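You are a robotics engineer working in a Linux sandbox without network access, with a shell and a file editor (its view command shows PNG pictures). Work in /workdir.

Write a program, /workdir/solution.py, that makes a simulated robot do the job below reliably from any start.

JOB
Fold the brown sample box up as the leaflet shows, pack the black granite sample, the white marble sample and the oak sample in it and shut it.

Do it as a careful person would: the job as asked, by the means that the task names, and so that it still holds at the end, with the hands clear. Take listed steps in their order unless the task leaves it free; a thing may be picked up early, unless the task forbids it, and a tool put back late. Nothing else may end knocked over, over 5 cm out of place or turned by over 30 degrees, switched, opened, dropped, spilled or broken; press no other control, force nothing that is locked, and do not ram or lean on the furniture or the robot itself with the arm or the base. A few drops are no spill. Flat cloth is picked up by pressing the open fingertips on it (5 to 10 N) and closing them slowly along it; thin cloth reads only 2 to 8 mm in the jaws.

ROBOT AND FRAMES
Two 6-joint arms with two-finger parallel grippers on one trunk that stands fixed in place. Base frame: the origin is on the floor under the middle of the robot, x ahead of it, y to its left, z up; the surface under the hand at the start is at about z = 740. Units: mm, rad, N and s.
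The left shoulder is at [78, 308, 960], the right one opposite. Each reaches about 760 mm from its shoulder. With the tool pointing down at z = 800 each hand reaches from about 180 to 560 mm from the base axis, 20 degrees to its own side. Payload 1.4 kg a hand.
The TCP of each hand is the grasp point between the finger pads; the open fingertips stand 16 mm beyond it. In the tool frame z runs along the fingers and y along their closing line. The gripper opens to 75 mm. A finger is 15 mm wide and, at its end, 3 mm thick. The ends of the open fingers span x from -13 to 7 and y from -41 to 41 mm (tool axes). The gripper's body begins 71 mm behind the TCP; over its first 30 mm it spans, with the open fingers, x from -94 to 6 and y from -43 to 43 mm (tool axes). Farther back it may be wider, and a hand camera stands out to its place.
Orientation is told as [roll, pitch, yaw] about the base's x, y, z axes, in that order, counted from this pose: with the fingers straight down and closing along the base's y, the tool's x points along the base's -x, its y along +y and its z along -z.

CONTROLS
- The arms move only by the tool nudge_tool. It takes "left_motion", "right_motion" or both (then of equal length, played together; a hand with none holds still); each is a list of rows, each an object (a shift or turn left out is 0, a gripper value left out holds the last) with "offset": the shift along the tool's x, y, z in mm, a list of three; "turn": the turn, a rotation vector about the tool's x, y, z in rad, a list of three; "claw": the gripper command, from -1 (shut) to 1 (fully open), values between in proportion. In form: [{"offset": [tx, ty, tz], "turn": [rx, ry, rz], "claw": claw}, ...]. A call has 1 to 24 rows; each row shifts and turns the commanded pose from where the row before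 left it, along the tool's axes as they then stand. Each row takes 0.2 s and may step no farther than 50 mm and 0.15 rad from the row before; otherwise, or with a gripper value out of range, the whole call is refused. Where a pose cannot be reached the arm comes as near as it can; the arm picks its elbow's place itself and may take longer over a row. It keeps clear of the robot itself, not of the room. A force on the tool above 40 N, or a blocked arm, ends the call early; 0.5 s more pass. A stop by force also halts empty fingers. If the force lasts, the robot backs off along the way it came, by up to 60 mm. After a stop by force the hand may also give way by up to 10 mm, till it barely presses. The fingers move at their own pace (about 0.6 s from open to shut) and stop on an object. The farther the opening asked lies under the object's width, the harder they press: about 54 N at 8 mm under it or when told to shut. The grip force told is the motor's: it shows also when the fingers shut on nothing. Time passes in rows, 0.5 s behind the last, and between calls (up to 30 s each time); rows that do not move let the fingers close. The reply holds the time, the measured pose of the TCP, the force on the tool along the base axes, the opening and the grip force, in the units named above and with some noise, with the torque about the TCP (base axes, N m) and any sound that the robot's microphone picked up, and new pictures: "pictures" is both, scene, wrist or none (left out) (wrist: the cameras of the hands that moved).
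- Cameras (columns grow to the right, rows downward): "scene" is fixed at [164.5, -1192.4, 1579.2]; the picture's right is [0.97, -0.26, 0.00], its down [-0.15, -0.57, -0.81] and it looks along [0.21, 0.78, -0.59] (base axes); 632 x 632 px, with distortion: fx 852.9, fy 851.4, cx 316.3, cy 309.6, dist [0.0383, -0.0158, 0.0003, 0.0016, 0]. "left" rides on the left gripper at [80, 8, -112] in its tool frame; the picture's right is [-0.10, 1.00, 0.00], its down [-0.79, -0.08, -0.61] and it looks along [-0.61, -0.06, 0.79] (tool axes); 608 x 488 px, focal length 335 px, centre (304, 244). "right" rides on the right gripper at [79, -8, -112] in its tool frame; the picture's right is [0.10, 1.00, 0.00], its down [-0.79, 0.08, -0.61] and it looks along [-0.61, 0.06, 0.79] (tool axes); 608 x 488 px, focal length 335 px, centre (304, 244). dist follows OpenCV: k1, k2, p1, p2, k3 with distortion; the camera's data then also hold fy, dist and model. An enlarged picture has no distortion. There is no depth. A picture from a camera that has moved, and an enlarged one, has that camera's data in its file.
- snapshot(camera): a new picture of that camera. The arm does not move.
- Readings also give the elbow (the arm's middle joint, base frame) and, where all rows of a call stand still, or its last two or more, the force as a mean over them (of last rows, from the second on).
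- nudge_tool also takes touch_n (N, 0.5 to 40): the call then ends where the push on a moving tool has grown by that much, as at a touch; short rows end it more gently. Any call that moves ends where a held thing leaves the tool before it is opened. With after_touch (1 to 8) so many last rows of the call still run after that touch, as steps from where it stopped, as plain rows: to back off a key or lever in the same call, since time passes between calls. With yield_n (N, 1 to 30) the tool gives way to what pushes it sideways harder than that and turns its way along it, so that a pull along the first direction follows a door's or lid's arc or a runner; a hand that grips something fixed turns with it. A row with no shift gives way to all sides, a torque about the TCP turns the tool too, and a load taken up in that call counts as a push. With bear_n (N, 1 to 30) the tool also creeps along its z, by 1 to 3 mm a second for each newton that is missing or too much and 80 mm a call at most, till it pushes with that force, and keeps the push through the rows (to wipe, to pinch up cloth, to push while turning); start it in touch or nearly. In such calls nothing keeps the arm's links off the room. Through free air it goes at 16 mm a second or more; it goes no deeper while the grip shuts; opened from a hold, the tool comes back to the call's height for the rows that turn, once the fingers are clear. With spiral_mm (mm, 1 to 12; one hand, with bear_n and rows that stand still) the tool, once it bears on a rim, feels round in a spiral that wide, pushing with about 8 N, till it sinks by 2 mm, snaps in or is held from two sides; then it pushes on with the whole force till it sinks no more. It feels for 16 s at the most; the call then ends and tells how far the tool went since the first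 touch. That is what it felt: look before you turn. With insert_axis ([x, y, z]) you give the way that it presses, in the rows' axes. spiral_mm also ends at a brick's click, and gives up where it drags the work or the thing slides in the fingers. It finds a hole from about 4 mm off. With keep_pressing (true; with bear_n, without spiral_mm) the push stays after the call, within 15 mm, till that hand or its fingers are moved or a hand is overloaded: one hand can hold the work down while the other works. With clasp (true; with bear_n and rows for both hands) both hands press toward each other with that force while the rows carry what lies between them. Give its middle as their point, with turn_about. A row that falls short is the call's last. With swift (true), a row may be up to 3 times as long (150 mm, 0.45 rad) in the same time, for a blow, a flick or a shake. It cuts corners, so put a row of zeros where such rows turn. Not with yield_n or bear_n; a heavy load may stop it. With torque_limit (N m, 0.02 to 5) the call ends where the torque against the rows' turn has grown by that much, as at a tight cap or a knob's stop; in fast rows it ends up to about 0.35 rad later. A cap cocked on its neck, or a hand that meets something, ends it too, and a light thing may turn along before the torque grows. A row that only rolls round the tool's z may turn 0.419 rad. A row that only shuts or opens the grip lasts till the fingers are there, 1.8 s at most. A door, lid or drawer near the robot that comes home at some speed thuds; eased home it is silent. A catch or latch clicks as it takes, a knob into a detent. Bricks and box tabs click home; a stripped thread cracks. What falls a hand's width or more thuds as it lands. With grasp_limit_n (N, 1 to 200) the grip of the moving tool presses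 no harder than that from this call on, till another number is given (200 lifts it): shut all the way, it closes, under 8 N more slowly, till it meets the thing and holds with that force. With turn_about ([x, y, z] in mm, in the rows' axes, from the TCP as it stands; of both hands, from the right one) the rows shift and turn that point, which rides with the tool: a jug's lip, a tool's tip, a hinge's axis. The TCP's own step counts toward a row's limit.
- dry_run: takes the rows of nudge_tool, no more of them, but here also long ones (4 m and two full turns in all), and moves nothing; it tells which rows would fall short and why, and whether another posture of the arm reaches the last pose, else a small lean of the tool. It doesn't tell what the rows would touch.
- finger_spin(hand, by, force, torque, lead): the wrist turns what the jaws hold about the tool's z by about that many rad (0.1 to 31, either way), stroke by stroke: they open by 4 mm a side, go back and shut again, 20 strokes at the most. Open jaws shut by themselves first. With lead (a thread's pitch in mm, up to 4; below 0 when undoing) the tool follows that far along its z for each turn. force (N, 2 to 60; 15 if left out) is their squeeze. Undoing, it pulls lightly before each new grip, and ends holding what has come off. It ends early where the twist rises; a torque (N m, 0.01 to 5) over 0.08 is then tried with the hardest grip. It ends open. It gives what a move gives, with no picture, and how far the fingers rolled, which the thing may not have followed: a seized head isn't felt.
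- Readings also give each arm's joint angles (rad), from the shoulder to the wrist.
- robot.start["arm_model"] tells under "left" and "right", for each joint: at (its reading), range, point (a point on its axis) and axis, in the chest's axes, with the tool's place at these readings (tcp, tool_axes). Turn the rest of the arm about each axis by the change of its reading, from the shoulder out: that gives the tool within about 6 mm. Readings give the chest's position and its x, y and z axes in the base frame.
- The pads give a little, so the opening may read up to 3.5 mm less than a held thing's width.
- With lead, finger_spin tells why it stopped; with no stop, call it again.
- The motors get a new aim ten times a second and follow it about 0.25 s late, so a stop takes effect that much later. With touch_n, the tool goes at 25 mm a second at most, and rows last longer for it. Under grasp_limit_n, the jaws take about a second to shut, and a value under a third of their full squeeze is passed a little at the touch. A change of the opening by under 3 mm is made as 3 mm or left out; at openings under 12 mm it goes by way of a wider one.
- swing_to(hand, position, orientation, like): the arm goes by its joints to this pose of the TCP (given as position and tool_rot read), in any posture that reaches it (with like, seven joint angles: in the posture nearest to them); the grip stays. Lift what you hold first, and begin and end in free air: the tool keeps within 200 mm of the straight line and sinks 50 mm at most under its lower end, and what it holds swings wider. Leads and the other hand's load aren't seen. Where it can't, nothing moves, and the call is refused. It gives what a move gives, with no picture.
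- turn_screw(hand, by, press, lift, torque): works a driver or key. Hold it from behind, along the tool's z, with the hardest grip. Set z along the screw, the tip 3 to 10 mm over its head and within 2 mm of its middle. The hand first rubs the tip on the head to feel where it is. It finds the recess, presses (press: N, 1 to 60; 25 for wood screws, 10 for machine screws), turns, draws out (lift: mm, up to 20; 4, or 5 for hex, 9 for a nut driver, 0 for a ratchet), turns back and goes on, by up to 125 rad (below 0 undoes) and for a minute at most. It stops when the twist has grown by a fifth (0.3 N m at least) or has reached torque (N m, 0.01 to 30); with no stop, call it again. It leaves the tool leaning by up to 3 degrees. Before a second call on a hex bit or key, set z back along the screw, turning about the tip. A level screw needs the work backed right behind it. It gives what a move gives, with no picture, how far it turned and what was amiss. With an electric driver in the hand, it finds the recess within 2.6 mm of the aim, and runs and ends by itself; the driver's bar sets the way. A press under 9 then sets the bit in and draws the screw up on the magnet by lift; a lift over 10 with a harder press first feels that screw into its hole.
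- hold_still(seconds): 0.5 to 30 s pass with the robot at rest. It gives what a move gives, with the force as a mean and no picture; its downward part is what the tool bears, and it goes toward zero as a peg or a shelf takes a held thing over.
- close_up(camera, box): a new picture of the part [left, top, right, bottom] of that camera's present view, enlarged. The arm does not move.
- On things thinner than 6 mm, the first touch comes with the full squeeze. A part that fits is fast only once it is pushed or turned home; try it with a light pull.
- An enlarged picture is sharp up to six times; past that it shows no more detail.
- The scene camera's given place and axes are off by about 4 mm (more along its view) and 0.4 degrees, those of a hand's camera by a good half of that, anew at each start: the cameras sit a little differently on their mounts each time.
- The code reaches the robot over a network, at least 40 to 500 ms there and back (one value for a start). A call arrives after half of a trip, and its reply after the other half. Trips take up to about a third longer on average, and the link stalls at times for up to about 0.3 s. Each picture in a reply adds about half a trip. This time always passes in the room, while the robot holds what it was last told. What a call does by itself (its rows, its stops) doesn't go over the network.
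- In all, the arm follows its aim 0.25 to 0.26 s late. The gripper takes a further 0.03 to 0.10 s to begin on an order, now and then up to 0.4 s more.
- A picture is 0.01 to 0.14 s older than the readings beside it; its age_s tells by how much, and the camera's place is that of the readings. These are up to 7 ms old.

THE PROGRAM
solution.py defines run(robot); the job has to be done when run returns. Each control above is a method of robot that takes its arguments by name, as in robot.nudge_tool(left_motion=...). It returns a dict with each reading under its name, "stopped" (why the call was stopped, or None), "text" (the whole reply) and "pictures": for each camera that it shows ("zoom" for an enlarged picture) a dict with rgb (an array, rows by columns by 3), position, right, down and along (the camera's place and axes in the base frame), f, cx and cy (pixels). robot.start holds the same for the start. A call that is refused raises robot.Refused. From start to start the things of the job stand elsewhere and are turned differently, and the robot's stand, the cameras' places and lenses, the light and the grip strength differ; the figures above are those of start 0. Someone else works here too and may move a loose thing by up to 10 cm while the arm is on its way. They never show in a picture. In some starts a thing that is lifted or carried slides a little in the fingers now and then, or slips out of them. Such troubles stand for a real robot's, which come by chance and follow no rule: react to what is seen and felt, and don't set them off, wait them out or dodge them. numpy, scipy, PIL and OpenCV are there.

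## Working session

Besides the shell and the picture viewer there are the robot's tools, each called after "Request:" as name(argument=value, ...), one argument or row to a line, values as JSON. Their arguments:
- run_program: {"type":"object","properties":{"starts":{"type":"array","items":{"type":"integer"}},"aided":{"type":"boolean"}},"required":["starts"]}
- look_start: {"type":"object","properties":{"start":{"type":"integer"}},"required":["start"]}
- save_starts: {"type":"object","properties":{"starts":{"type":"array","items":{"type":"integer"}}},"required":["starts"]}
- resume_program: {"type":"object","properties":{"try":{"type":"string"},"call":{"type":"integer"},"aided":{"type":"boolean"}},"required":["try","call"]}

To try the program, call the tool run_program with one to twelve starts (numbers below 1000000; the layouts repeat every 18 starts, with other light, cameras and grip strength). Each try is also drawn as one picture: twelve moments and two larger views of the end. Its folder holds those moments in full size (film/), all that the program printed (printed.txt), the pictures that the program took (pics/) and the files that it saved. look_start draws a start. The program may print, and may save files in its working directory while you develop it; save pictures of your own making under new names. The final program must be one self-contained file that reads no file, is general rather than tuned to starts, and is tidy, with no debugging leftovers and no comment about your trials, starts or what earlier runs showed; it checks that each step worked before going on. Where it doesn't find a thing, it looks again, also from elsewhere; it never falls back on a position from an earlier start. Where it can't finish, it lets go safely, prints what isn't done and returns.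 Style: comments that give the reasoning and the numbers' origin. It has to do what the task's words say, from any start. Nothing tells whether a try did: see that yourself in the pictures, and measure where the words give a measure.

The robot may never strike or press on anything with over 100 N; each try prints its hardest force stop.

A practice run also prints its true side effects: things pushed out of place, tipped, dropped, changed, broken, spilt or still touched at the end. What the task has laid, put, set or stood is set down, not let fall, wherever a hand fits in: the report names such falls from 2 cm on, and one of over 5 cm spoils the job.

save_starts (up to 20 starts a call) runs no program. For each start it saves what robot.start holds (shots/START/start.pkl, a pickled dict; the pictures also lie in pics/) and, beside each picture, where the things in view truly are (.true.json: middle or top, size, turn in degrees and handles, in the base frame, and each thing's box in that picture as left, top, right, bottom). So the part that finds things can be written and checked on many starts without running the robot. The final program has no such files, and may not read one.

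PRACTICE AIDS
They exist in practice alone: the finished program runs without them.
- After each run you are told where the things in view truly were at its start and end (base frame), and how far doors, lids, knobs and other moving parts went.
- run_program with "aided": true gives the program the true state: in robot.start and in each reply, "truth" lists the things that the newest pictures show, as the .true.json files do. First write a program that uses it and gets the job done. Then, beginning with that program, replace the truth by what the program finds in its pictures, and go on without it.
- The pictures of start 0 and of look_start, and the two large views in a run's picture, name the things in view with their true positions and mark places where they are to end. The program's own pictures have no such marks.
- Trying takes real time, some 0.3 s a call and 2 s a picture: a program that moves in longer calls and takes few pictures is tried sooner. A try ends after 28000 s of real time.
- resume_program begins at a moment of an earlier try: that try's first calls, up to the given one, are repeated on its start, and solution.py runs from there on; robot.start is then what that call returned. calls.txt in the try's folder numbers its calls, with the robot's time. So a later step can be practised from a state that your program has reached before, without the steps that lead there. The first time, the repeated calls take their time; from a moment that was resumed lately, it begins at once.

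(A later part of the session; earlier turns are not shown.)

```bash
cd /workdir && cat src/a_geo.py src/b_arm.py src/c_rig.py src/d_box.py
```

```text
import collections
import math
import re

import cv2
import numpy as np
from scipy.ndimage import map_coordinates
from scipy.optimize import least_squares
from scipy.spatial.transform import Rotation

A = np.array
DOWN = np.diag([-1.0, 1.0, -1.0])
HANDS = ("left", "right")
EX, EY, EZ = np.eye(3)


def rv(v):
    """Rotation matrix of a rotation vector."""
    x, y, z = v
    a = math.sqrt(x * x + y * y + z * z)
    if a < 1e-12:
        return np.eye(3)
    K = A([[0, -z, y], [z, 0, -x], [-y, x, 0]]) / a
    return np.eye(3) + math.sin(a) * K + (1 - math.cos(a)) * K @ K


def logr(R):
    """Rotation vector of a rotation matrix."""
    w = A([R[2, 1] - R[1, 2], R[0, 2] - R[2, 0], R[1, 0] - R[0, 1]]) / 2
    s, c = math.sqrt(w @ w), (R[0, 0] + R[1, 1] + R[2, 2] - 1) / 2
    if c < -0.99:
        return Rotation.from_matrix(R).as_rotvec()
    return w if s < 1e-9 else w * math.atan2(s, c) / s


def Rx(deg):
    return rv(EX * math.radians(deg))


def Ry(deg):
    return rv(EY * math.radians(deg))


def Rz(deg):
    return rv(EZ * math.radians(deg))


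def from_rpy(rpy):
    return Rotation.from_euler("xyz", rpy).as_matrix() @ DOWN


def to_rpy(R):
    return Rotation.from_matrix(R @ DOWN).as_euler("xyz")


def unit(v):
    return v / (np.linalg.norm(v, axis=-1, keepdims=True) + 1e-12)


def sind(deg):
    return math.sin(math.radians(deg))


def cosd(deg):
    return math.cos(math.radians(deg))


def cross(a, b):
    return a[..., [1, 2, 0]] * b[..., [2, 0, 1]] - a[..., [2, 0, 1]] * b[..., [1, 2, 0]]


def rots(axis, deg):
    return Rotation.from_rotvec(np.radians(deg)[..., None] * axis).as_matrix()


def pose_grid(*ranges):
    return np.stack(np.meshgrid(*ranges, indexing="ij"), -1).reshape(-1, len(ranges)).astype(float)


# ---------------------------------------------------------------- one arm
JOINTS = [0, 1, 3, 4, 5, 6]  # the third reading is a dummy
# Link lengths, from robot.start["arm_model"] turned to all-zero readings.
SHOULDER_OUT, SHOULDER_Z, UPPER, FORE, FORE_BEND, WRIST = 20.0, 960.0, 264.0, 252.24, 0.2402, 74.0
ROLL_OFFSET, HAND, TIP = 44.0, 182.3, 16.0
KP = A([80, 80, 80, 10, 10, 10.0])
STICK = np.radians([0.35, 0.5, 0.45, 0.8, 0.8, 0.75])
STICK_PER_NM = np.radians([0, 0.09, 0.09, 0.38, 0.2, 0])
DROOP = np.radians([0, -0.1, 0, 0, 0, 0])
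BACKLASH = np.radians([0.14, 0.05, 0.04, 0.06, 0.10, 0.09])
SAG = np.radians([0, 0.08, 0.1, 0.25, 0.3, 0.1])
MASS = A([1.5, 1.0, 0.45, 0.4, 0.8])
LINK_RADII = A([36.0] * 5 + [46] + [40] + [35] * 5 + [45] + [38, 36, 36])
HAND_BALLS = A([[-44, 0, -181, 34], [-44, 0, -151, 30], [-44, 0, -121, 30]]
               + [[x, y, -94, 13] for x in (-84, -45, -4) for y in (-31, 0, 31)]
               + [[5, 3, -133, 10], [30, 5, -132, 8], [55, 7, -131, 8], [84, 8, -133, 18]], float)
FINGER_BALLS = A([[0, 1, -4, 4], [-4, 2, -16, 8], [-12, 3, -36, 13], [-6, 8, -64, 13], [-36, 8, -60, 14], [-62, 9, -73, 11],
                  [-84, 9, -76, 10]], float)


def dot(a, b):
    return (a * b).sum(-1)


class Arm:
    """Kinematics; poses are those of the point midway between the fingertips. All of it takes stacks of poses."""

    def __init__(self, name, start):
        self.name, self.side = name, 1 if name == "left" else -1
        self.base = A([60.0, 300.0 * self.side, SHOULDER_Z])
        self.lim = A(start["arm_model"][name]["range"])[JOINTS]
        self.lim[2, 0] = 0.45
        cam = start["pictures"][name]
        R = from_rpy(start[name + "_tool_rot"])
        self.cam_p = R.T @ (cam["position"] - A(start[name + "_position"])) - TIP * EZ
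        U, _, V = np.linalg.svd(R.T @ np.c_[cam["right"], cam["down"], cam["along"]])
        self.cam_R, self.f, self.centre = U @ V, cam["f"], A([cam["cx"], cam["cy"]])
        self.shape = cam["rgb"].shape[:2]
        self.cal, self.cast = np.zeros(21), np.zeros(2)
        self.lag = np.zeros(6)
        self.q = A(start["arm_model"][name]["at"])[JOINTS]
        self.claw = 1.0
        self.read(start)
        self.resync()

    def resync(self):
        self.cmd, self.aim, self.way, self.flex = self.q.copy(), self.q.copy(), np.zeros(6), np.zeros(6)
        self.trim = np.zeros((2, 6))
        self.synced, self.push = False, None

    def chain(self, q):
        """Tip, tool axes, and each joint's point and axis."""
        s = -self.side
        q = [q[..., i, None] for i in range(6)]
        out = np.cos(s * q[0]) * EX + np.sin(s * q[0]) * EY
        ey = np.cos(s * q[0]) * EY - np.sin(s * q[0]) * EX

        def way(a):
            return out * np.sin(a) + EZ * np.cos(a)
        pitch = q[1] + q[2] + q[3]
        P1 = self.base + SHOULDER_OUT * out
        P2 = P1 + UPPER * way(q[1])
        P3 = P2 + FORE * way(q[1] + q[2] - FORE_BEND)
        P4 = P3 + WRIST * way(pitch)
        ex = way(pitch + math.pi / 2)
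        z = s * np.cos(q[4]) * ey + np.sin(q[4]) * way(pitch)
        x = ex * np.cos(q[5]) + s * cross(z, ex) * np.sin(q[5])
        return (P4 + ROLL_OFFSET * x + HAND * z, np.stack([x, cross(z, x), z], -1),
                np.stack([self.base + 0 * out, P1, P2, P3, P4, P4], -2), np.stack([s * EZ + 0 * out, ey, ey, ey, s * ex, s * z], -2))

    def fk(self, q):
        return self.chain(q)[:2]

    def jac(self, q):
        p, R, P, W = self.chain(q)
        return np.vstack([cross(W, p - P).T, W.T])

    def weight(self, q):
        """The torques (N m) of the links' weight."""
        p, R, P, W = self.chain(q)
        com = np.concatenate([(P[..., 1:5, :] + P[..., 2:6, :]) / 2, (p + R @ [-44, 0, -116])[..., None, :]], -2)
        above = np.triu(np.ones((6, 6)))[:, 1:] * MASS * 9.81e-3
        d = above @ com - above.sum(1)[:, None] * P
        return W[..., 1] * d[..., 0] - W[..., 0] * d[..., 1]

    def bend(self, q, cal=None):
        """What the true joint angles have over the read ones: offsets, and sag under the links' weight."""
        cal = self.cal if cal is None else cal
        return cal[:6] + SAG * self.weight(q) * (1 + cal[[12, 12, 13, 14, 14, 14]])

    def true(self, q=None, cal=None):
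        """The pose that the fingertips truly have at these readings, or now."""
        q = self.q + self.lag - self.flex if q is None else q
        cal = self.cal if cal is None else cal
        p, R = self.fk(q + self.bend(q, cal))
        stand = rv(cal[18:])
        return self.base + cal[15:18] + (p - self.base) @ stand.T, stand @ R

    def camera(self, p, R, cal=None):
        cal = self.cal if cal is None else cal
        return p + R @ (self.cam_p + cal[6:9]), R @ rv(cal[9:12]) @ self.cam_R

    def ik(self, p, R):
        """Joint readings that truly give this pose, and how far (rad) they keep from their limits."""
        s, stand = -self.side, rv(self.cal[18:])
        x, z = R[..., 0] @ stand, R[..., 2] @ stand
        w = (p - self.base - self.cal[15:18]) @ stand - ROLL_OFFSET * x - HAND * z
        az = np.arctan2(w[..., 1], w[..., 0])[..., None]
        out, ey = np.cos(az) * EX + np.sin(az) * EY, np.cos(az) * EY - np.sin(az) * EX
        pitch = np.arctan2(dot(z, out), z[..., 2]) % (2 * math.pi)
        ex = out * np.cos(pitch)[..., None] - EZ * np.sin(pitch)[..., None]
        r, h = dot(w, out) - SHOULDER_OUT - WRIST * np.sin(pitch), w[..., 2] - WRIST * np.cos(pitch)
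        c = (r * r + h * h - UPPER ** 2 - FORE ** 2) / (2 * UPPER * FORE)
        elbow = np.arccos(np.clip(c, -1, 1))
        q1 = np.arctan2(r, h) - np.arctan2(FORE * np.sin(elbow), UPPER + FORE * np.cos(elbow))
        q = np.stack([s * az[..., 0], q1, elbow + FORE_BEND, pitch - q1 - elbow - FORE_BEND,
                      np.arccos(np.clip(s * dot(z, ey), -1, 1)), np.arctan2(s * dot(cross(z, ex), x), dot(ex, x))], -1)
        q = q - self.bend(q - self.cal[:6])
        return q, np.minimum(q - self.lim[:, 0], self.lim[:, 1] - q).min(-1) - np.maximum(c - 1, 0)

    def balls(self, q, width):
        """The arm as spheres (centres, radii): links, wrist motors, gripper, camera, fingers."""
        p, R, P, W = self.chain(q)
        P = [P[..., i, None, :] for i in range(6)]
        fore, t = P[3] - P[2], np.linspace(0, 1, 7)[:, None]
        knee = P[3] - 245 / FORE * (fore * math.cos(FORE_BEND) + cross(W[..., 2, None, :], fore) * math.sin(FORE_BEND))
        motor = W[..., 4, None, :] * self.side
        finger = FINGER_BALLS + [0, width / 2, 0, 0]
        hand = np.vstack([HAND_BALLS * [1, self.side, 1, 1], finger, finger * [1, -1, 1, 1]])
        C = np.concatenate([P[1] + t[1:] * (P[2] - P[1]), knee + t * (P[3] - knee), (P[3] + P[4]) / 2 + 20 * motor,
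                            P[4] + 39 * motor, P[4] + 64 * motor, hand[:, :3] @ np.swapaxes(R, -1, -2) + p[..., None, :]], -2)
        return C, np.r_[LINK_RADII, hand[:, 3]]

    def read(self, reply):
        # The pose is told more finely than the joint angles, so it refines them.
        q = A(reply[self.name + "_joint angles"])[JOINTS]
        p, R = self.fk(q)
        told = from_rpy(reply[self.name + "_tool_rot"])
        w = A([1, 1, 1, 500, 500, 500.0]) / 0.25
        e = np.r_[A(reply[self.name + "_position"]) + TIP * told[:, 2] - p, logr(told @ R.T)] * w
        J = self.jac(q) * w[:, None]
        q = q + np.linalg.solve(J.T @ J + np.eye(6) / 0.001 ** 2, J.T @ e)
        self.lag = np.clip(self.lag - (q - self.q), -BACKLASH, BACKLASH)
        self.q = q
        self.width = reply[self.name + "_grip_width"]
        self.grip = reply[self.name + "_finger_force"]
        self.force = A(reply[self.name + "_wrist_force"])

    def tip(self):
        return self.true()[0]

    def load(self, q, push):
        """Joint torques (N m) with which the tip pushes so (N, and N mm)."""
        return np.zeros(6) if push is None else self.jac(q)[:len(push)].T @ push * 1e-3

    def pressing(self, q, force):
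        """The joint command with which the tip presses down so hard at q: it is what the robot checks for collisions."""
        p, R, P, W = self.chain(q)
        return q - force * 1e-3 * cross(W, p[..., None, :] - P)[..., 2] / KP

    def command(self, q, push):
        """Joint command that brings the joints to q against their friction while the tip pushes."""
        torque = self.load(q, push)
        flex = 0.4 * SAG * torque
        self.way = np.clip(self.way + (q + flex - self.aim - self.flex) / np.radians(0.06), -1, 1)
        self.aim, self.flex = q, flex
        stick = STICK + STICK_PER_NM * np.abs(torque - self.weight(q))
        trim = (self.trim[0] * (1 - self.way) + self.trim[1] * (1 + self.way)) / 2
        cmd = q + flex + self.way * stick + trim + DROOP + torque / KP
        return np.clip(cmd, self.lim[:, 0] - [0, 0, 0.12, 0, 0, 0] + 0.01, self.lim[:, 1] - 0.01)

    def rows(self, q, claw):
        """The rows of nudge_tool that lead from each of these joint commands to the next."""
        p, R = self.fk(q)
        p = p - TIP * R[..., 2]
        return [{"offset": ((p[k + 1] - p[k]) @ R[k]).tolist(), "turn": logr(R[k].T @ R[k + 1]).tolist(), "claw": float(claw)}
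                for k in range(len(q) - 1)]

    def learn(self):
        """At rest in free air: what a joint lacks of its aim it will lack again nearby, when it goes the same way."""
        lack = np.clip(self.aim - self.q, -0.015, 0.015)
        self.trim += np.outer([1, 1], lack) * np.where(np.outer([-1, 1], self.way) > -0.5, 1, 0.3)
        self.aim = self.aim - lack


# ---------------------------------------------------------------- both arms
TABLE = 740.0


def block(centre, half, R=np.eye(3)):
    return A(centre, float), A(half, float), R


PLATE = block([-20, 0, 823], [168, 430, 23])  # what the arms stand on


def distance(C, r, centre, half, R):
    """Least distance of spheres from a block."""
    d = np.maximum(np.abs((C - centre) @ R) - half, 0)
    return (np.sqrt(dot(d, d)) - r).min(-1)


PACE = A([400, 400, 400, 300, 250, 250])


def claw_of(width):
    return width / 37.5 - 1


def other(h):
    return "left" if h == "right" else "right"


class Failed(Exception):
    pass


class Moved(Exception):
    pass


class Rig:
    def __init__(self, robot):
        self.robot = robot
        self.arms = {h: Arm(h, robot.start) for h in HANDS}
        self.blocks = []
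        self.rng = np.random.default_rng(0)
        self.box = self.firm = self.clear = None
        self.samples, self.loose, self.done = {}, {}, set()
        self.setbacks, self.lost_at = 0, None
        self.clicked = self.rechecked = False

    def call(self, name, **kw):
        try:
            r = getattr(self.robot, name)(**kw)
        except self.robot.Refused as refusal:
            raise Failed("%s was refused: %s" % (name, refusal))
        if "left_position" in r:
            for arm in self.arms.values():
                arm.read(r)
            self.clicked |= "click" in r["text"]
        return r

    def anchor(self, h):
        """Rows are relative to a commanded pose that is never told; swing_to sets it outright."""
        arm = self.arms[h]
        q = arm.q.copy()
        p, R = arm.fk(q)
        try:
            self.call("swing_to", hand=h, position=(p - TIP * R[:, 2]).tolist(), orientation=to_rpy(R).tolist(),
                      like=np.insert(q, 2, 0).tolist())
        except Failed:
            return
        arm.resync()
        arm.cmd, arm.synced = q, True

    def play(self, tracks, rest=1, **kw):
        """tracks: hand -> list of (joints, claw, push), one a row."""
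        n = max(len(t) for t in tracks.values()) + rest
        tracks = {h: list(t) + [t[-1]] * (n - len(t)) for h, t in tracks.items()}
        cmds = {}
        for h, t in tracks.items():
            arm = self.arms[h]
            cmds[h] = A([arm.cmd] + [arm.command(q, f) for q, c, f in t])
            arm.cmd, arm.claw, arm.push = cmds[h][-1], *t[-1][1:]
        rows, step_of = {h: [] for h in tracks}, []
        for i in range(n):
            for parts in range(1, 99):
                new = {h: self.arms[h].rows(np.linspace(q[i], q[i + 1], parts + 1), tracks[h][i][1]) for h, q in cmds.items()}
                if all(np.linalg.norm(r["offset"]) < 48 and np.linalg.norm(r["turn"]) < 0.145 for rs in new.values() for r in rs):
                    break
            step_of += [i] * parts
            for h in tracks:
                rows[h] += new[h]
        size = math.ceil(len(step_of) / math.ceil(len(step_of) / 24))
        for i in range(0, len(step_of), size):
            r = self.call("nudge_tool", **{h + "_motion": rs[i:i + size] for h, rs in rows.items()}, **kw)
            if r["stopped"] or "out of reach" in r["text"]:
                pressing = {h: [(arm.aim, arm.claw, arm.push)] for h, arm in self.arms.items() if arm.push is not None}
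                for arm in self.arms.values():
                    arm.resync()
                if "left the tool" not in r["text"]:
                    raise Failed("the move was cut short")
                row = re.search(r"in row (\d+)", r["text"])
                k = step_of[min(i + (int(row[1]) - 1 if row else size), len(step_of) - 1)]
                return self.play(pressing | {h: t[k:] for h, t in tracks.items()}, rest=0, **kw)

    def line(self, h, poses, step=8.0, claw=None, push=None):
        """Track that takes the fingertips in straight lines through poses [(tip, R), ...]."""
        arm = self.arms[h]
        p, R = arm.true(arm.aim)
        claw = arm.claw if claw is None else claw
        ps, Rs = [], []
        for p1, R1 in poses:
            w = logr(R1 @ R.T)
            n = max(1, math.ceil(max(np.linalg.norm(p1 - p), np.linalg.norm(w) * 200) / step - 0.01))
            ps += [p + (p1 - p) * k / n for k in range(1, n + 1)]
            Rs += [rv(w * k / n) @ R for k in range(1, n + 1)]
            p, R = A(p1, float), R1
        q = arm.ik(A(ps), A(Rs))[0]
        return [(qk, claw, push) for qk in np.clip(q, arm.lim[:, 0], arm.lim[:, 1])]

    def go(self, h, p, R, step=8.0, claw=None, push=None, **kw):
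        return self.play({h: self.line(h, [(A(p, float), R)], step, claw, push)}, **kw)

    def gap(self, h, q, width, others=None, blocks=(), fingers=True, fixed=True):
        """Least distance from the arm at q to the other arm (at others: joints and width), the plate and the blocks."""
        C, r = self.arms[h].balls(q, width)
        mate = self.arms[other(h)]
        out = np.full(C.shape[:-2], 999.0)
        for qo, wo in [(mate.aim, mate.width)] if others is None else others:
            Co, ro = mate.balls(qo, wo)
            d2 = dot(C, C)[..., None] + dot(Co, Co)[..., None, :] - 2 * C @ np.swapaxes(Co, -1, -2)
            out = np.minimum(out, (np.sqrt(np.maximum(d2, 0)) - r[:, None] - ro).min((-1, -2)) - 20)
        if fixed:
            arm, n = self.arms[h], None if fingers else -2 * len(FINGER_BALLS)
            gaps = [out, distance(C[..., 6:, :], r[6:], *PLATE) - 25, distance(C[..., 13:, :], r[13:], *block(arm.base - 15 * EZ, 20 * EZ)) - 70]
            C = arm.balls(q + arm.cal[:6], width)[0][..., 6:, :] + arm.cal[15:18]
            gaps += [distance(C, r[6:], *part) for part in self.blocks] + [distance(C[..., :n, :], r[6:n], *part) for part in blocks]
            out = np.min(gaps, axis=0)
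        return out

    def routes(self, h, goal, width, blocks=()):
        """Joint paths to goal that keep 12 mm clear, or as clear as its ends: straight, or by random via points."""
        arm = self.arms[h]
        start = arm.aim
        blocks = [block([0, 0, TABLE - 20], [2000, 2000, 45]), *blocks]
        need = min(12, self.gap(h, A([start, goal]), width, blocks=blocks).min() - 2)

        def free(a, b):
            t = np.linspace(0, 1, 24)[:, None, None]
            return self.gap(h, a + t * (b - a), width, blocks=blocks).min(0) >= need
        if free(start[None], goal[None])[0]:
            yield [goal]
        for spread in (0.2, 0.35, 0.5, 0.7):
            t = self.rng.uniform(0, 1, (60, 1))
            via = np.clip(start + t * (goal - start) + self.rng.normal(0, spread, (60, 6)), arm.lim[:, 0] + 0.1, arm.lim[:, 1] - 0.1)
            first, second = via[free(start[None], via)], via[free(via, goal[None])]
            options = [[a, goal] for a in first if (a == second).all(1).any()]
            if not options and len(second):
                options = [[a, b, goal] for a in first[:12] for b in second[free(a[None], second)]]
            yield from sorted(options, key=lambda o: np.linalg.norm(np.diff([start] + o, axis=0) * PACE, axis=1).sum())[:3]

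    def travel(self, h, goal, claw=None, blocks=(), rest=1):
        arm = self.arms[h]
        claw = arm.claw if claw is None else claw
        if not arm.synced:
            self.anchor(h)
        arm.trim *= 0.5
        if claw < arm.claw and self.gap(h, goal, arm.width) < 15:
            self.play({h: [(arm.aim, claw, None)]}, rest=2)
        for route in self.routes(h, goal, max(arm.width, (claw + 1) * 37.5), blocks):
            path = [arm.aim]
            for q in route:
                path += list(np.linspace(path[-1], q, 2 + int((np.abs(q - path[-1]) * PACE).max() / 35))[1:])
            few = A([arm.cmd] + path[:0:-math.ceil(len(path) / 24)][::-1])
            if "fall short" not in self.call("dry_run", **{h + "_motion": arm.rows(few, claw)})["text"]:
                return self.play({h: [(q, claw, None) for q in path[1:]]}, rest=rest)
        raise Failed("no free way for the %s arm" % h)

    def error(self, h):
        arm = self.arms[h]
        return arm.tip() - arm.true(arm.aim)[0]


# ---------------------------------------------------------------- the box
# Box frame: origin on the table under the middle of the base, y toward the front wall, x away from the robot.
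CARD = 3.0
SHAPES = {  # name: parent, middle of the crease, way out from it, outline; all as they lie in the flat blank
    "base": (None, (0, 0), (0, 1), [(-91.5, -81.5), (91.5, -81.5), (91.5, 81.5), (-91.5, 81.5)]),
    "front": ("base", (0, 81.5), (0, 1), [(-92.5, 81.5), (92.5, 81.5), (92.5, 128.5), (-92.5, 128.5)]),
    "top": ("front", (0, 128.5), (0, 1), [(-88.2, 128.5), (88.2, 128.5), (88.2, 135.5), (-88.2, 135.5)]),
    "inner": ("top", (0, 135.5), (0, 1), [(-88.2, 135.5), (88.2, 135.5), (85.4, 181.3), (-85.4, 181.3)]),
    "back": ("base", (0, -81.5), (0, -1), [(-91, -128.5), (91, -128.5), (91, -81.5), (-91, -81.5)]),
    "lid": ("back", (0, -128.5), (0, -1), [(-86.8, -281.8), (86.8, -281.8), (86.8, -128.5), (-86.8, -128.5)]),
    "flap": ("lid", (0, -281.8), (0, -1), [(-70, -319.6), (70, -319.6), (81.5, -281.8), (-81.5, -281.8)]),
    "far side": ("base", (91.5, 0), (1, 0), [(91.5, -78.5), (138, -78.5), (138, 78.5), (91.5, 78.5)]),
    "far front ear": ("far side", (115, 78), (0, 1), [(94.6, 78), (136, 78), (136, 119), (126, 138.8), (94.6, 138.8)]),
    "far back ear": ("far side", (115, -78), (0, -1), [(94.6, -131.5), (126, -131.5), (136, -112.5), (136, -78), (94.6, -78)]),
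    "far wing": ("lid", (86.5, -205), (1, 0), [(86.5, -275), (125, -259.8), (125, -177.3), (119.3, -165.6), (110.3, -150.5),
                                               (102, -140.5), (93.3, -135.2), (86.5, -135)]),
}
for _name, (_parent, _at, _out, _outline) in list(SHAPES.items()):
    if "far" in _name:
        SHAPES[_name.replace("far", "near")] = (_parent.replace("far", "near"), (-_at[0], _at[1]), (-_out[0], _out[1]),
                                                [(-x, y) for x, y in _outline[::-1]])


class Panel:
    """A panel's own axes: u out from its crease, v along the crease, w the way it folds (the face inside the box)."""

    def __init__(self, name):
        self.parent, at, out, outline = SHAPES[name]
        self.at = A([*at, CARD / 2])
        self.axes = np.c_[A([*out, 0.0]), A([-out[1], out[0], 0.0]), EZ]
        self.outline = (A(outline) - at) @ self.axes[:2, :2]
        self.lo, self.hi = self.outline.min(0), self.outline.max(0)
        self.length = self.hi[0]


PANELS = {name: Panel(name) for name in SHAPES}
NAMES = list(PANELS)
SIDES, WINGS = ("far side", "near side"), ("far wing", "near wing")
EARS = ("far back ear", "near back ear", "far front ear", "near front ear")
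LATCHED = {"front": 89.4, "top": 88, "inner": 91.5, "far side": 89, "near side": 89, "far front ear": 90, "near front ear": 90}


class Box:
    """Where the box stands (x, y, turn in degrees) and how far each crease is folded."""

    def __init__(self, pose, angles=None):
        self.pose = A(pose, float)
        self.angles = {name: 0.0 for name in PANELS} | (angles or {})
        self.o, self.R = A([pose[0], pose[1], TABLE]), Rz(pose[2])
        self.frames = {}
        for name, panel in PANELS.items():
            if panel.parent:
                o, R = self.frames[panel.parent]
                parent = PANELS[panel.parent]
                o, R = o + R @ ((panel.at - parent.at) @ parent.axes), R @ parent.axes.T
            else:
                o, R = self.o + panel.at, self.R
            self.frames[name] = o, R @ panel.axes @ Ry(-self.angles[name])
        self.origins, self.axes = (A(part) for part in zip(*self.frames.values()))

    def folded(self, angles):
        return Box(self.pose, self.angles | angles)

    def at(self, x, y, z=0.0):
        return self.o + self.R @ [x, y, z]

    def on(self, name, u, v=0.0, w=0.0):
        o, R = self.frames[name]
        return o + R @ [u, v, w]

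    def blocks(self, without=()):
        """The panels that stand up from the table."""
        out = []
        for name, panel in PANELS.items():
            if name not in without and self.on(name, panel.length)[2] > TABLE + 8:
                out.append(block(self.on(name, *(panel.lo + panel.hi) / 2), [*(panel.hi - panel.lo) / 2, CARD / 2], self.frames[name][1]))
        return out
```

```bash
cd /workdir && cat src/m_moves.py
```

```text
# ---------------------------------------------------------------- small moves
def withdraw(rig, h, height=75):
    """Straight up, till the fingertips are over the walls; at the end of the arm's reach the tool tips outward."""
    arm = rig.arms[h]
    p, R = arm.true(arm.aim)
    if p[2] < TABLE + height - 5:
        rig.play({h: rig.line(h, [(p + 4 * EZ, R)], step=4) + rig.line(h, [above(arm, p, R, TABLE + height - p[2])], step=15)}, rest=0)


def above(arm, p, R, lift):
    Rs = rots(unit(cross(p - arm.base, EZ)), np.arange(0, 40, 2.0)) @ R
    room = arm.ik(p + lift * EZ, Rs)[1]
    return p + lift * EZ, Rs[np.argmax(room >= min(0.04, room.max()))]


def reach(rig, goals, blocks):
    """Bring the hands, one after the other, to goals {hand: (tip, R, claw)}."""
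    for h, (p, R, claw) in goals.items():
        arm = rig.arms[h]
        q = arm.ik(*above(arm, p, R, 0))[0]
        move_to(rig, h, q, claw, blocks, stay=h != next(iter(goals)))
        if np.linalg.norm(rig.error(h)) > 6:
            rig.anchor(h)
            rig.play({h: [(q, claw, None)]})


def touch(rig, h, p, R):
    """Set the fingertips down on what lies at p. A push given before they are down would swing the soft wrist aside."""
    arm = rig.arms[h]
    rig.play({h: rig.line(h, [(p + 10 * EZ, R), (p + 7 * EZ, R)], step=15)})
    arm.learn()
    rig.play({h: [(arm.ik(p + k * EZ, R)[0], arm.claw, None) for k in (5, 2.5, 0, -2, -4)]})
    return arm.true()


def hold_down(rig, h, p, R, force=16):
    arm = rig.arms[h]
    p, R = touch(rig, h, p, R)
    rig.play({h: [(arm.ik(p - 1.2 * f * EZ, R)[0], arm.claw, -f * force * EZ) for f in (0.3, 0.7, 1)]}, rest=0)


def clear_of(rig, h, q, blocks):
    if rig.gap(h, q, 75, fixed=False).min() < 25:
        park(rig, other(h), blocks)


def drag(rig, box, goal):
    """Slide the flat blank along with the fingertips on it."""
    way = np.r_[goal[:2] - box.pose[:2], 0]

    def pose(t, x, turn, tilt):
        R = Rz(turn) @ Ry(tilt) @ DOWN
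        return box.at(x, -40, CARD + lowest(R)) + t * way, R
    options = pose_grid((-30, 0, 30), range(0, 360, 30), (-20, 0, 20))
    cost, h, option, q = choose(rig, options, lambda *o: [pose(0, *o), pose(1, *o)], lambda x, turn, tilt: 0.2 * abs(x) + 0.5 * abs(tilt), 60, box.blocks())
    yield cost
    arm = rig.arms[h]
    p, R = pose(0, *option)
    clear_of(rig, h, q, box.blocks())
    reach(rig, {h: (p + 70 * EZ, R, claw_of(60))}, box.blocks())
    glance(rig, h, {})
    hold_down(rig, h, p, R, 7)
    p, R = arm.true(arm.aim)
    rig.play({h: rig.line(h, [(p + way - 2 * EZ, R)], step=10, push=7 * (0.3 * unit(way) - EZ))})
    rig.play({h: [(arm.ik(*arm.true())[0], arm.claw, -7 * EZ)]})
    withdraw(rig, h)
    look(rig, Box(box.pose + way, box.angles), {}, [h])


def wall_grip(box, wall, lean, v, tilt, flip):
    """Jaws round a wall, 20 mm over its crease."""
    return box.on(wall, 20, v, 3.5 * (wall == "front")), leaning(unit(box.frames[wall][1][:, 2] * [1, 1, 0]), lean, tilt * flip, flip)


GRIPS = [(v, tilt, flip) for v in (-30, 30) for tilt in (-20, 0) for flip in (1, -1)]


def carry(rig, box, goal, walls=(*SIDES, "front")):
    """Take the box by a wall that stands and slide it to the goal. A side wall is set upright on the way."""
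    walls = [name for name in walls if box.angles[name] > (35 if name in rig.done else 65) and (name in SIDES or rig.clicked)]

    def pose(t, angle, wall, follow, *grip):
        b = Box(box.pose + t * (goal - box.pose), box.angles | {wall: angle or box.angles[wall]})
        return wall_grip(b, wall, follow * (b.angles[wall] - 90), *grip)
    options = [(wall, follow, *grip) for wall in walls for follow in (0, 0.5, 1) for grip in GRIPS]
    if options:
        cost, h, option, q = choose(rig, options, lambda *o: [pose(0, None, *o), pose(0.5, 90, *o), pose(1, 90, *o)],
                                    lambda wall, follow, v, tilt, flip: 0.3 * abs(tilt) + 0.3 * (1 - follow) * (90 - box.angles[wall])
                                    + 8 * ("upright " + wall in rig.done), 45, near=box.blocks(), lift=55)
    if not options or cost > AWKWARD and (goal != box.pose)[:2].any():
        yield from drag(rig, box, goal)
        return
    yield cost
    arm, wall = rig.arms[h], option[0]
    p, R = pose(0, None, *option)
    clear_of(rig, h, q, box.blocks())
    reach(rig, {h: (p - 55 * R[:, 2], R, claw_of(40 if box.angles[wall] > 65 else 60))}, box.blocks())
    box = glance(rig, h, {} if rig.clicked else {wall: (30, 90)})
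    rig.play({h: rig.line(h, [pose(0, None, *option)], step=15)}, rest=0)
    rig.play({h: [(arm.aim, -1, None)]}, rest=8, grasp_limit_n=10)
    upright = 90 if rig.clicked else 93
    option = (wall, 1, *option[2:])
    n = math.ceil(np.linalg.norm((goal - box.pose) * [1, 1, 4]) / 16)
    rig.play({h: rig.line(h, [pose(0, upright, *option)], step=15)
              + [(arm.ik(*pose(t, upright, *option))[0], -1, None) for t in np.linspace(0, 1, n + 1)[1:]]}, rest=max(1, 12 - n))
    rig.play({h: [(arm.aim, claw_of(40), None)]}, grasp_limit_n=200)
    withdraw(rig, h)
    if look(rig, Box(goal, box.angles | dict.fromkeys(rig.loose, 81)), rig.loose, [h]).angles[wall] > 75 - 3 * rig.setbacks:
        rig.done.add("upright " + wall)


def set_upright(rig, box, side):
    return carry(rig, box, box.pose, [side])


# ---------------------------------------------------------------- folding
def stroke(rig, box, name, top, dwell, enough):
    panel = PANELS[name]
    L = panel.length + (name == "top") * PANELS["inner"].length
    rest = max(0, box.angles[name] + (name == "top") * box.angles["inner"])
    flat = rest < 9 or name == "top"
    edge = L * cosd(rest) + 1.5 * sind(rest)
    inside = min(68 - edge, (16, 16, 22, 22)[rig.setbacks % 4] if flat else 35)
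    wide = min(inside + edge + (7 if flat else 14), 75)
    lean0 = 2.7 if flat else 2

    def crease():
        o, Rp = box.folded(dict.fromkeys(lineage(name), 0)).frames[name]
        return o, Rp[:, 0], Rp[:, 1]

    def pose(v, lean, tilt, flip):
        R = leaning(e, lean, tilt, flip)
        return o + v * along - inside * e + flip * R[:, 1] * wide / 2 + (1.5 + 6.4 * abs(R[2, 0])) * EZ, R
    o, e, along = crease()
    cost, h, (v, tilt, flip, end), q = choose(
        rig, pose_grid((-15, 0, 15), range(-25, 26, 5), (1, -1), (-44, -39, -34)),
        lambda v, tilt, flip, end: [pose(v, lean, tilt, flip) for lean in (lean0, end)],
        lambda v, tilt, flip, end: 0.1 * abs(v) + 0.9 * abs(tilt) + 2 * (44 + end), wide, box.blocks([name, *lineage(name)]), press=20)
    yield cost
    arm = rig.arms[h]

    def row(lean, width, claw, press, share=1.0, pull=0.0, deep=0.0):
        R = rv(cross(EZ, e) * math.radians(lean)) @ R0
        half = flip * R[:, 1] * width / 2
        return arm.ik(heel + half - deep * EZ, R)[0], claw_of(claw), np.r_[-press * EZ - pull * e, cross(half, share * press * EZ)]
    p, R = pose(v, lean0, tilt, flip)
    clear_of(rig, h, q, box.blocks())
    reach(rig, {h: (p + 72 * EZ, R, claw_of(wide))}, box.blocks())
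    box = glance(rig, h, {name: (0, 36 if name == "top" else min(111, 3 * rest + 60))})
    o, e, along = crease()
    p, R0 = touch(rig, h, *pose(v, lean0, tilt, flip))
    heel = p - flip * R0[:, 1] * arm.width / 2
    if flat:
        rig.play({h: [row(0, arm.width, 0 if t == 1 else wide, 20 * t, 0.5, deep=1.2 * t) for t in (0.3, 0.7, 1)]}, rest=8,
                 grasp_limit_n=(12, 9, 12, 9, 15)[rig.setbacks % 5])
    else:
        rig.play({h: [row(0, w, 0, 15 * t, deep=1.2 * t) for w, t in zip(np.linspace(wide, inside + edge, 4), (0.3, 0.7, 1, 1))]}, rest=6, grasp_limit_n=7)
    p, R0 = arm.true()
    heel, w = p - flip * R0[:, 1] * arm.width / 2, arm.width
    d, turn = max(0, w - edge) if rest < 50 else (o - heel) @ e, end - lean0
    slope = math.degrees(math.atan2(L * sind(rest), w))

    def width_at(lean):
        return (d * cosd(slope - lean) + math.sqrt(max(0, L * L - (d * sind(slope - lean)) ** 2))) * cosd(slope) + w - d - edge
    last = max(5, d * cosd(end) + L * cosd(top + end) + 2 if top + end <= 90 else (d * sind(top) + 3) / sind(top + end))
    if rest >= 50:
        rig.play({h: [row(lean, x, last, 17, 1, 1) for lean, x in zip(np.linspace(0, turn, 9), np.linspace(w, last, 9))]})
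    elif w > edge - 6:
        rig.play({h: [row(lean, width_at(lean), last, 20 if flat else 17, 1, 0 if flat else 3.5) for lean in np.linspace(0, turn, 10)]},
                 rest=3)
    else:
        turn = 0
    if turn and last + 7 < arm.width < L - 8 and not flat:
        rig.play({h: [row(turn, x, last, f) for x, f in zip(np.linspace(arm.width, last, 5), (3, 7, 11, 15, 15))]}, grasp_limit_n=15)
    doubled = turn and arm.width < L - 8 and not flat
    if doubled:
        rig.call("hold_still", seconds=dwell)
    rig.play({h: [row(turn, x, x, 10) for x in np.linspace(arm.width, wide, 4)[1:]] + [row(lean, wide, wide, 4) for lean in np.linspace(turn, 0, 4)[1:]]},
             rest=0, grasp_limit_n=200)
    withdraw(rig, h)
    box = look(rig, box.folded({name: min(85, 2 * rest + 15)}), rig.loose, [h])
    if box.angles[name] > enough - (6 + 2 * rig.setbacks if doubled and rest > 36 else 0.7 * rig.setbacks):
        rig.done.add(name)


def fold_ear(rig, box, name):
    panel, top = PANELS[name], 158
    side, start = panel.parent, box.angles[name]
    v = -6 * np.sign(box.frames[name][1][2, 1])

    def sweep(first, last, n):
        return [box.folded({name: a}) for a in np.linspace(first, last, n)]

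    def out(b):
        return panel.length - np.interp(b.angles[name], [0, 60], [7, 17])
    few = sweep(start, top, 5)
    way, tilt = rig.rng.uniform(0, 2 * math.pi, 500), rig.rng.uniform(0, 30, 500)
    tools = rots(np.c_[np.cos(way), np.sin(way), 0 * way], tilt) @ rots(EZ, rig.rng.uniform(0, 360, 500)) @ DOWN
    # The slanted edge of the fingers overhangs by 41 degrees, so it must not be what pushes.
    slanted = np.maximum(0, -(tools[:, :, 0] @ A([b.frames[name][1][:, 2] for b in few]).T).min(1) - 0.25)
    spots = A([box.at(x, y, CARD) for x in (-45, 0, 45) for y in (-240, -190, -140, 70, 110, 150)])
    spots = spots[np.linalg.norm(spots - few[2].on(name, panel.length), axis=1) > 100]

    def behind(R):
        return against(box, name, out(box), v, R) - 12 * unit(box.frames[name][1][:, 2] * [1, 1, 0])
    cost, h, k, (ph, Rh) = stance(rig, np.stack([behind(tools) + 50 * EZ, behind(tools)] + [against(b, name, out(b), v, tools) for b in few[1:]], 1),
                                  tools[:, None], 0.7 * tilt + 150 * slanted,
                                  spots,
                                  box.blocks([name, side]), box.blocks() + few[-1].blocks())
    yield cost
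    arm, R = rig.arms[h], tools[k]
    reach(rig, {other(h): (ph + 70 * EZ, Rh, claw_of(60)), h: (behind(R) + 50 * EZ, R, -1)}, box.blocks())
    box = glance(rig, h, {side: (45, 90), name: (0, 120)})
    hold_down(rig, other(h), ph, Rh, 10)
    rig.done.discard("upright " + side)
    rig.play({h: rig.line(h, [(behind(R), R)], step=15) + [(arm.ik(against(b, name, out(b), v, R), R)[0], -1, 0.6 * b.frames[name][1][:, 2])
                                                          for b in sweep(start, top, math.ceil((top - start) / 11) + 1)]}, rest=12)
    rig.play({h: [(arm.ik(against(b, name, out(b), v, R), R)[0], -1, None) for b in sweep(top, 65, 5)]}, rest=0)
    withdraw(rig, h)
    withdraw(rig, other(h))
    if look(rig, box.folded({name: 85, side: 76}), rig.loose, HANDS).angles[name] > (75 if "front" in name else 68) - rig.setbacks:
        rig.done.add(name)


# Folds of the front wall, its top and the inner wall; the jaws' opening; the tool's outward lean; its push along y and z.
ROLL = A([(0, 4, 0, 0, 38, -1, 0), (2, 22, 4, 0, 38, -.5, 1), (12, 33, 8, 0, 38, -.7, 1), (30, 33, 8, 40, 38, -1, .7), (50, 33, 8, 56, 38, -1, 0),
          (70, 33, 8, 56, 38, -1, -.3), (88, 34, 8, 56, 38, -1, -.6), (89, 52, 12, 56, 32, -.7, -1.5), (88, 60, 30, 52, 20, 0, -2.5),
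          (88, 55, 62, 44, 10, .3, -2.5), (88, 55, 85, 36, 4, .5, -2.5), (88, 55, 97, 29, 0, .5, -2)], float)
PINCH = -60, 26, 0
PALM = A([-88, 0, -87.0])


def roll_path(box):
    """Rows of y and z of the leading fingertip, 12 mm from the inner wall's edge, followed by the last columns of ROLL."""
    least = [0, 17 + 1.1 * box.angles["top"], 8 + 1.1 * box.angles["inner"]]
    path = [(188, 5, 0, 38, 0, 0)]
    for row in ROLL:
        folds = np.maximum(row[:3], np.minimum(least, 62) * (10 < row[0] and row[2] < 40))
        path.append((*Box([0, 0, 0], dict(zip(("front", "top", "inner"), folds))).on("inner", 34)[1:] + [0, 1 - TABLE], *row[3:]))
    if box.angles["top"] + box.angles["inner"] > 75:
        outer = [(142, 6), (128, 6), (119, 14), (113, 23), (106, 30), (97, 35), (88, 37), (87, 37), (89, 39)]
        path[:9] = [(y - width * cosd(38), z + width * sind(38), width, 38, -1.5 * (y < 140), 0) for (y, z), width in zip(outer, [75] * 8 + [58])]
    return A(path)


def roll_front(rig, box):
    path = roll_path(box)

    def pose(y, z, width, lean, x, tilt, twist, flip):
        R = leaning(box.R[:, 1], lean, tilt * flip, flip) @ Rz(twist * lean / 38)
        return box.at(x * flip, y, z) + flip * R[:, 1] * width / 2, R
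    options = pose_grid((-50, 0, 50), (-20, -10, 0, 10, 20), (-20, 0, 20), (1, -1))
    table = [[pose(*k[:4], *o) for k in path[[0, 5, 7, 9, 11]]] + [pose(56, 20, 28, 0, *PINCH, o[3])] for o in options]
    ps, Rs = A([[p for p, R in row] for row in table]), A([[R for p, R in row] for row in table])
    cost, h, k, (ph, Rh) = stance(rig, ps, Rs, np.abs(options) @ [0.03, 0.4, 0.3, 0], patch(box, "base", (-66, -50), (-30, 0, 30)),
                                  [], box.blocks(["front", "top", "inner"]), 55)
    yield cost - 20
    option, flip = options[k], options[k, 3]
    arm = rig.arms[h]
    first, R = pose(*path[0, :4], *option)
    reach(rig, {other(h): (ph + 70 * EZ, Rh, claw_of(60)), h: (first + 65 * EZ, R, claw_of(path[0, 2]))}, box.blocks())
    box = glance(rig, h, {"front": (0, 90), "top": (0, 90), "inner": (0, 110)} | dict.fromkeys(SIDES, (45, 90)))
    X, Y = box.R[:, 0], box.R[:, 1]
    hold_down(rig, other(h), ph, Rh)
    first, R = pose(*path[0, :4], *option)
    rig.play({h: rig.line(h, [(first + 25 * EZ + 8 * Y, R), (first + 2 * EZ + 4 * Y, R)], step=15)})
    arm.learn()

    def height():
        return arm.tip()[2] - TABLE

    def check_wall():
        view = View(rig, h)
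        if view.at(view.card, A([box.at(x, 115) for x in range(-70, 71, 10)])).sum() > 2:
            raise Failed("the front wall isn't up")
    path = np.vstack([np.linspace(a, b, 4)[1:] for a, b in zip(path[:-1], path[1:])])
    rig.play({h: [(arm.ik(*pose(*k[:4], *option))[0], claw_of(k[2]), box.R @ [0, *k[4:]]) for k in path]}, rest=0)
    check_wall()
    for f in (7, 11, 15, 19, 22):
        z = height()
        if z < 27:
            break
        y = np.interp(z, [25, 35, 45], [56, 48, 41])
        rig.play({h: [(arm.ik(*pose(y, z + dz, 92 - y, 0, *option))[0], claw_of(92 - y), t * f * (-EZ + max(3, 48 - z) / 60 * Y))
                      for dz, t in [(8, 0)] * (5 if z > 35 else 0) + [(0, 0.3), (-3, 0.7), (-6, 1)]]}, rest=3)
    if height() > 32:
        rig.done -= {"upright " + side for side in SIDES}
        raise Failed("the inner wall rests on an ear")
    check_wall()
    R = pose(0, 0, 0, 0, *PINCH, flip)[1]

    def seat(option):
        """Slide the fingers along the wall to where they pinch, and lower the palm on it. Gives the fingertips' height."""
        for pull, width in ((0, 36), (2, 42), (4, 48)):
            if height() < 19:
                rig.go(h, *pose(88 - width, 24, width, 0, *option), step=30, claw=claw_of(width), push=pull * EZ, rest=2, grasp_limit_n=200)
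        slide = flip * max(-2, (PINCH[0] - option[0]) / 30)
        rig.play({h: [(arm.ik(*pose(56, 21, 28, 0, *o))[0], claw_of(30), slide * X) for o in np.linspace(option, (*PINCH, flip), 7)]})
        for _ in range(3):
            if abs(rig.error(h) @ X) > 10:
                slide -= np.clip(0.15 * rig.error(h) @ X, -2, 2)
                rig.play({h: [(arm.aim, claw_of(30), slide * X + EZ)]}, rest=2)
        rig.play({h: [(arm.ik(*pose(56, z, 28, 0, *PINCH, flip))[0], claw_of(30), None) for z in (16, 11)]})
        return np.clip(height(), 13, 19)

    def press(f, y, width, rest, up=3, **kw):
        F = -f * (EZ + 0.1 * Y)
        push = np.r_[F, cross(R @ PALM, F)] if f else None
        p = pose(y, low, 0, 0, *PINCH, flip)[0]
        rig.play({h: [(arm.ik(p + (F / 12 if f else up * EZ) * k, R)[0], claw_of(width), push) for k in (0.9, 1)]}, rest=rest, **kw)
    for attempt in range(12):
        if attempt % 4 == 0:
            low = seat((*PINCH, flip) if attempt else option)
            press(14, 70, 28, 1)
            press(24, 70, 28, 1)
            press(24, 70, 37, 10)
        press(0, 78 if attempt % 4 else 70, arm.width, 1)
        press(0, 78, 0, 5, grasp_limit_n=25)
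        for _ in range(6):
            if arm.width > 12:
                press(0, 78, arm.width + 4, 2, 7, grasp_limit_n=200)
                press(0, 78, 0, 8, 7)
        if arm.width < 6:
            raise Failed("the double wall isn't in the jaws")
        press(14, 78, 0, 1, grasp_limit_n=25)
        press(24, 78, 0, 1)
        if not rig.clicked:
            press(24, 78, 9.4, 6, grasp_limit_n=200)
        if not rig.clicked:
            press(24, 78, 22, 6)
        if rig.clicked:
            break
    rig.play({h: [(arm.aim, claw_of(34), arm.push)] * 3 + [(arm.aim, claw_of(34), None)]}, grasp_limit_n=200)
    withdraw(rig, h, 120)
    withdraw(rig, other(h))
    if rig.clicked:
        look(rig, box.folded(LATCHED), {}, HANDS)
    else:
        look(rig, box, rig.loose, HANDS)


def behind_lid(b, lean, tilt, flip, back=22):
    """Shut fingers on the lid's outer face, or hooked under its edge while it overhangs more than they lean."""
    Y = b.R[:, 1]
    R = leaning(-Y, np.interp(b.angles["back"] + b.angles["lid"], [50, 110], [38, lean]), tilt, flip)
    corner = b.on("lid", PANELS["lid"].length, 0, -CARD / 2)
    hooked = corner + min(22, (corner[2] - TABLE - 6) / -R[2, 2]) * R[:, 2] + 6 * unit(-Y + (Y @ R[:, 2]) * R[:, 2])
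    flat = b.on("lid", PANELS["lid"].length - back, 0, -CARD / 2 - 2)
    return (flat if back > 22 or (hooked - flat) @ b.frames["lid"][1][:, 2] > 0 else hooked), R


def raise_lid(rig, box):
    Y = box.R[:, 1]
    turns = ((0, 62), (0, 95), (25, 70), (55, 50))

    def grip(back, flap, tilt, flip):
        return box.folded({"back": back, "lid": 0, "flap": flap}).on("flap", 14), leaning(Y, back + flap - 90, tilt, flip)

    def lift(back, tilt, flip):
        return behind_lid(box.folded({"back": back, "lid": np.interp(back, [10, 90], [0, 20])}), 20, -tilt, -flip)
    options = [(tilt, flip) for tilt in (-20, -10, 0, 10, 20) for flip in (1, -1)]
    table = [[grip(*turn, *o) for turn in turns] + [lift(11, *o), lift(90, *o)] for o in options]
    ps, Rs = A([[p for p, R in row] for row in table]), A([[R for p, R in row] for row in table])
    cost, h, k, (ph, Rh) = stance(rig, ps, Rs, 0.5 * np.abs(options)[:, 0], patch(box, "base", (0, 20, 40), (-30, 0, 30)), [], box.blocks(["flap"]), 40)
    yield cost
    option = options[k]
    arm = rig.arms[h]
    p, R = grip(*turns[0], *option)
    reach(rig, {other(h): (ph + 70 * EZ, Rh, claw_of(60)), h: (p - 22 * Y + 60 * EZ, R, claw_of(50))}, box.blocks())
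    box = glance(rig, h, {"back": (0, 60), "lid": (0, 27), "flap": (24, 75)})
    hold_down(rig, other(h), ph, Rh, 10)
    p, R = grip(*turns[0], *option)
    rig.play({h: rig.line(h, [(p - 22 * Y + 4 * EZ, R)], step=15)}, rest=0)
    rig.play({h: rig.line(h, [(p, R)], step=3, claw=-1)}, rest=4, grasp_limit_n=10)
    rig.play({h: rig.line(h, [grip(*turns[1], *option)], step=15)}, rest=8)
    rig.play({h: rig.line(h, [grip(*turn, *option) for turn in turns[2:]], step=15)}, rest=8)
    rig.play({h: rig.line(h, [grip(20, 50, *option)], step=25)}, rest=0)
    rig.play({h: [(arm.aim, claw_of(45), None)]}, grasp_limit_n=200)
    p, R = arm.true(arm.aim)
    p1, R1 = lift(11, *option)
    rig.play({h: rig.line(h, [(p - 40 * R[:, 2], R)], step=20)}, rest=0)
    rig.go(h, p1 - 70 * Y + 40 * EZ, R1, step=25, claw=-1, rest=0)
    rig.play({h: rig.line(h, [(p1 - 40 * Y, R1), (p1, R1)], step=12)
              + [(arm.ik(*lift(back, *option))[0], -1, None) for back in np.linspace(16, 90, 13)]}, rest=15)
    rig.play({h: [(arm.ik(*lift(back, *option))[0], -1, None) for back in (84, 71, 58, 46, 33)]}, rest=0)
    p, R = arm.true(arm.aim)
    rig.go(h, p - 45 * Y + 10 * EZ, R, step=25, rest=0)
    withdraw(rig, other(h))
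    box = look(rig, box.folded({"back": 36, "lid": 10, "flap": 45}), rig.loose, [other(h)])
    if box.angles["back"] > 20:
        rig.done.add("back wall")


# How far the lid is still open (degrees) and how far its flap is folded, while the left hand tucks it in.
TUCK = A([(19, 45), (21, 70), (23, 100), (17, 105)], float)


def shut_lid(rig, box):
    Y, lid = box.R[:, 1], np.clip(box.angles["lid"], 15, 50)
    turns = [*np.linspace((box.angles["back"] - 8, box.angles["lid"]), (92, lid), 8), *np.linspace((92, lid), (90, 90 - TUCK[0, 0]), 12)[1:]]

    def on_lid(back, lid, *option):
        return behind_lid(box.folded({"back": back, "lid": lid}), 30, *option, np.interp(back + lid, [100, 125], [22, 58]))

    def on_flap(rise, flap, tilt, flip):
        R = leaning(Y, 18, tilt, flip)
        edge = box.folded({"back": 90, "lid": 90 - rise, "flap": flap}).on("flap", PANELS["flap"].length, 0, -CARD / 2)
        return edge + 14 * R[:, 2] + 42 * flip * R[:, 1], R
    options = [(tilt, flip) for tilt in (-20, -10, 0, 10, 20) for flip in (1, -1)]
    cost, h, option, q = choose(rig, options, lambda *o: [on_lid(*turn, *o) for turn in [*turns[::6], (90, 90)]],
                                lambda tilt, flip: 0.3 * abs(tilt), 0, hands=["right"])
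    more, g, tuck, q = choose(rig, options, lambda *o: [on_flap(*k, *o) for k in TUCK], lambda tilt, flip: 0.5 * abs(tilt), 75, hands=["left"])
    yield cost + more
    arm, mate = rig.arms[h], rig.arms[g]
    (p, R), (pf, Rf) = on_lid(*turns[0], *option), on_flap(*TUCK[0], *tuck)
    reach(rig, {g: (pf + 25 * Y + 15 * EZ, Rf, 1), h: (p - 40 * Y + 20 * EZ, R, -1)}, box.blocks())
    box = glance(rig, g, {"back": (30, 93), "lid": (0, 105), "flap": (24, 105)})
    rig.play({h: rig.line(h, [(p, R)], step=15) + [(arm.ik(*on_lid(*turn, *option))[0], -1, None) for turn in turns]})
    if rig.error(h)[2] > 12:
        raise Failed("the lid doesn't come down")
    arm.learn()
    rig.go(g, on_flap(*TUCK[0], *tuck)[0] + 10 * Y, Rf)
    mate.learn()

    def together(first, last, n, push):
        way = np.linspace(first, last, n + 1)[1:]
        rig.play({g: [(mate.ik(*on_flap(*k, *tuck))[0], 1, -push * Y) for k in way],
                  h: [(arm.ik(*on_lid(90, 90 - k[0], *option))[0], -1, 1.5 * Y - EZ) for k in way]})
    push = 2.0
    together(TUCK[0], TUCK[1], 5, push)
    together(TUCK[1], TUCK[2], 6, push)
    for attempt in range(4):
        lack = rig.error(g) @ Y
        if lack < 2:
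            break
        push += min(0.15 * lack, 1.5)
        together(TUCK[2], TUCK[2], 2, push)
    together(TUCK[2], TUCK[3], 5, push)
    for press in (3, 6, 9, 12):
        rig.play({h: [(arm.ik(*on_lid(90, 76 + press / 3, *option))[0], -1, 2 * Y - press * EZ)]}, rest=2)
        if arm.tip()[2] < on_lid(90, 80, *option)[0][2]:
            break
    p, R = mate.true()
    rig.play({g: rig.line(g, [(p - 40 * R[:, 2] + 4 * Y, R)], step=6) + [(mate.ik(p - 45 * R[:, 2] + 30 * Y, R)[0], 1, None)],
              h: [(arm.ik(*on_lid(90, lid, *option))[0], -1, 2 * Y - 2 * EZ) for lid in np.linspace(82, 91, 8)]})
    for press in (3, 4, 5.5, 7, 9):
        if rig.error(h)[2] > 0:
            rig.play({h: [(arm.aim, -1, 2 * Y - press * EZ)]}, rest=2)
    rig.call("hold_still", seconds=12)
    p, R = arm.true(arm.aim)
    rig.play({h: rig.line(h, [(p + 30 * EZ, R)], step=5) + [(arm.ik(*on_lid(90, lid, *option))[0], -1, None) for lid in range(65, -1, -13)]})
    rig.go(h, *on_lid(50, 20, *option), step=25)
    box = look(rig, box.folded({"back": 88, "lid": 90, "flap": 90}), rig.loose, [g])
    if box.angles["back"] > 78 and box.angles["back"] + box.angles["lid"] > 175:
        rig.done.add("lid")
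```

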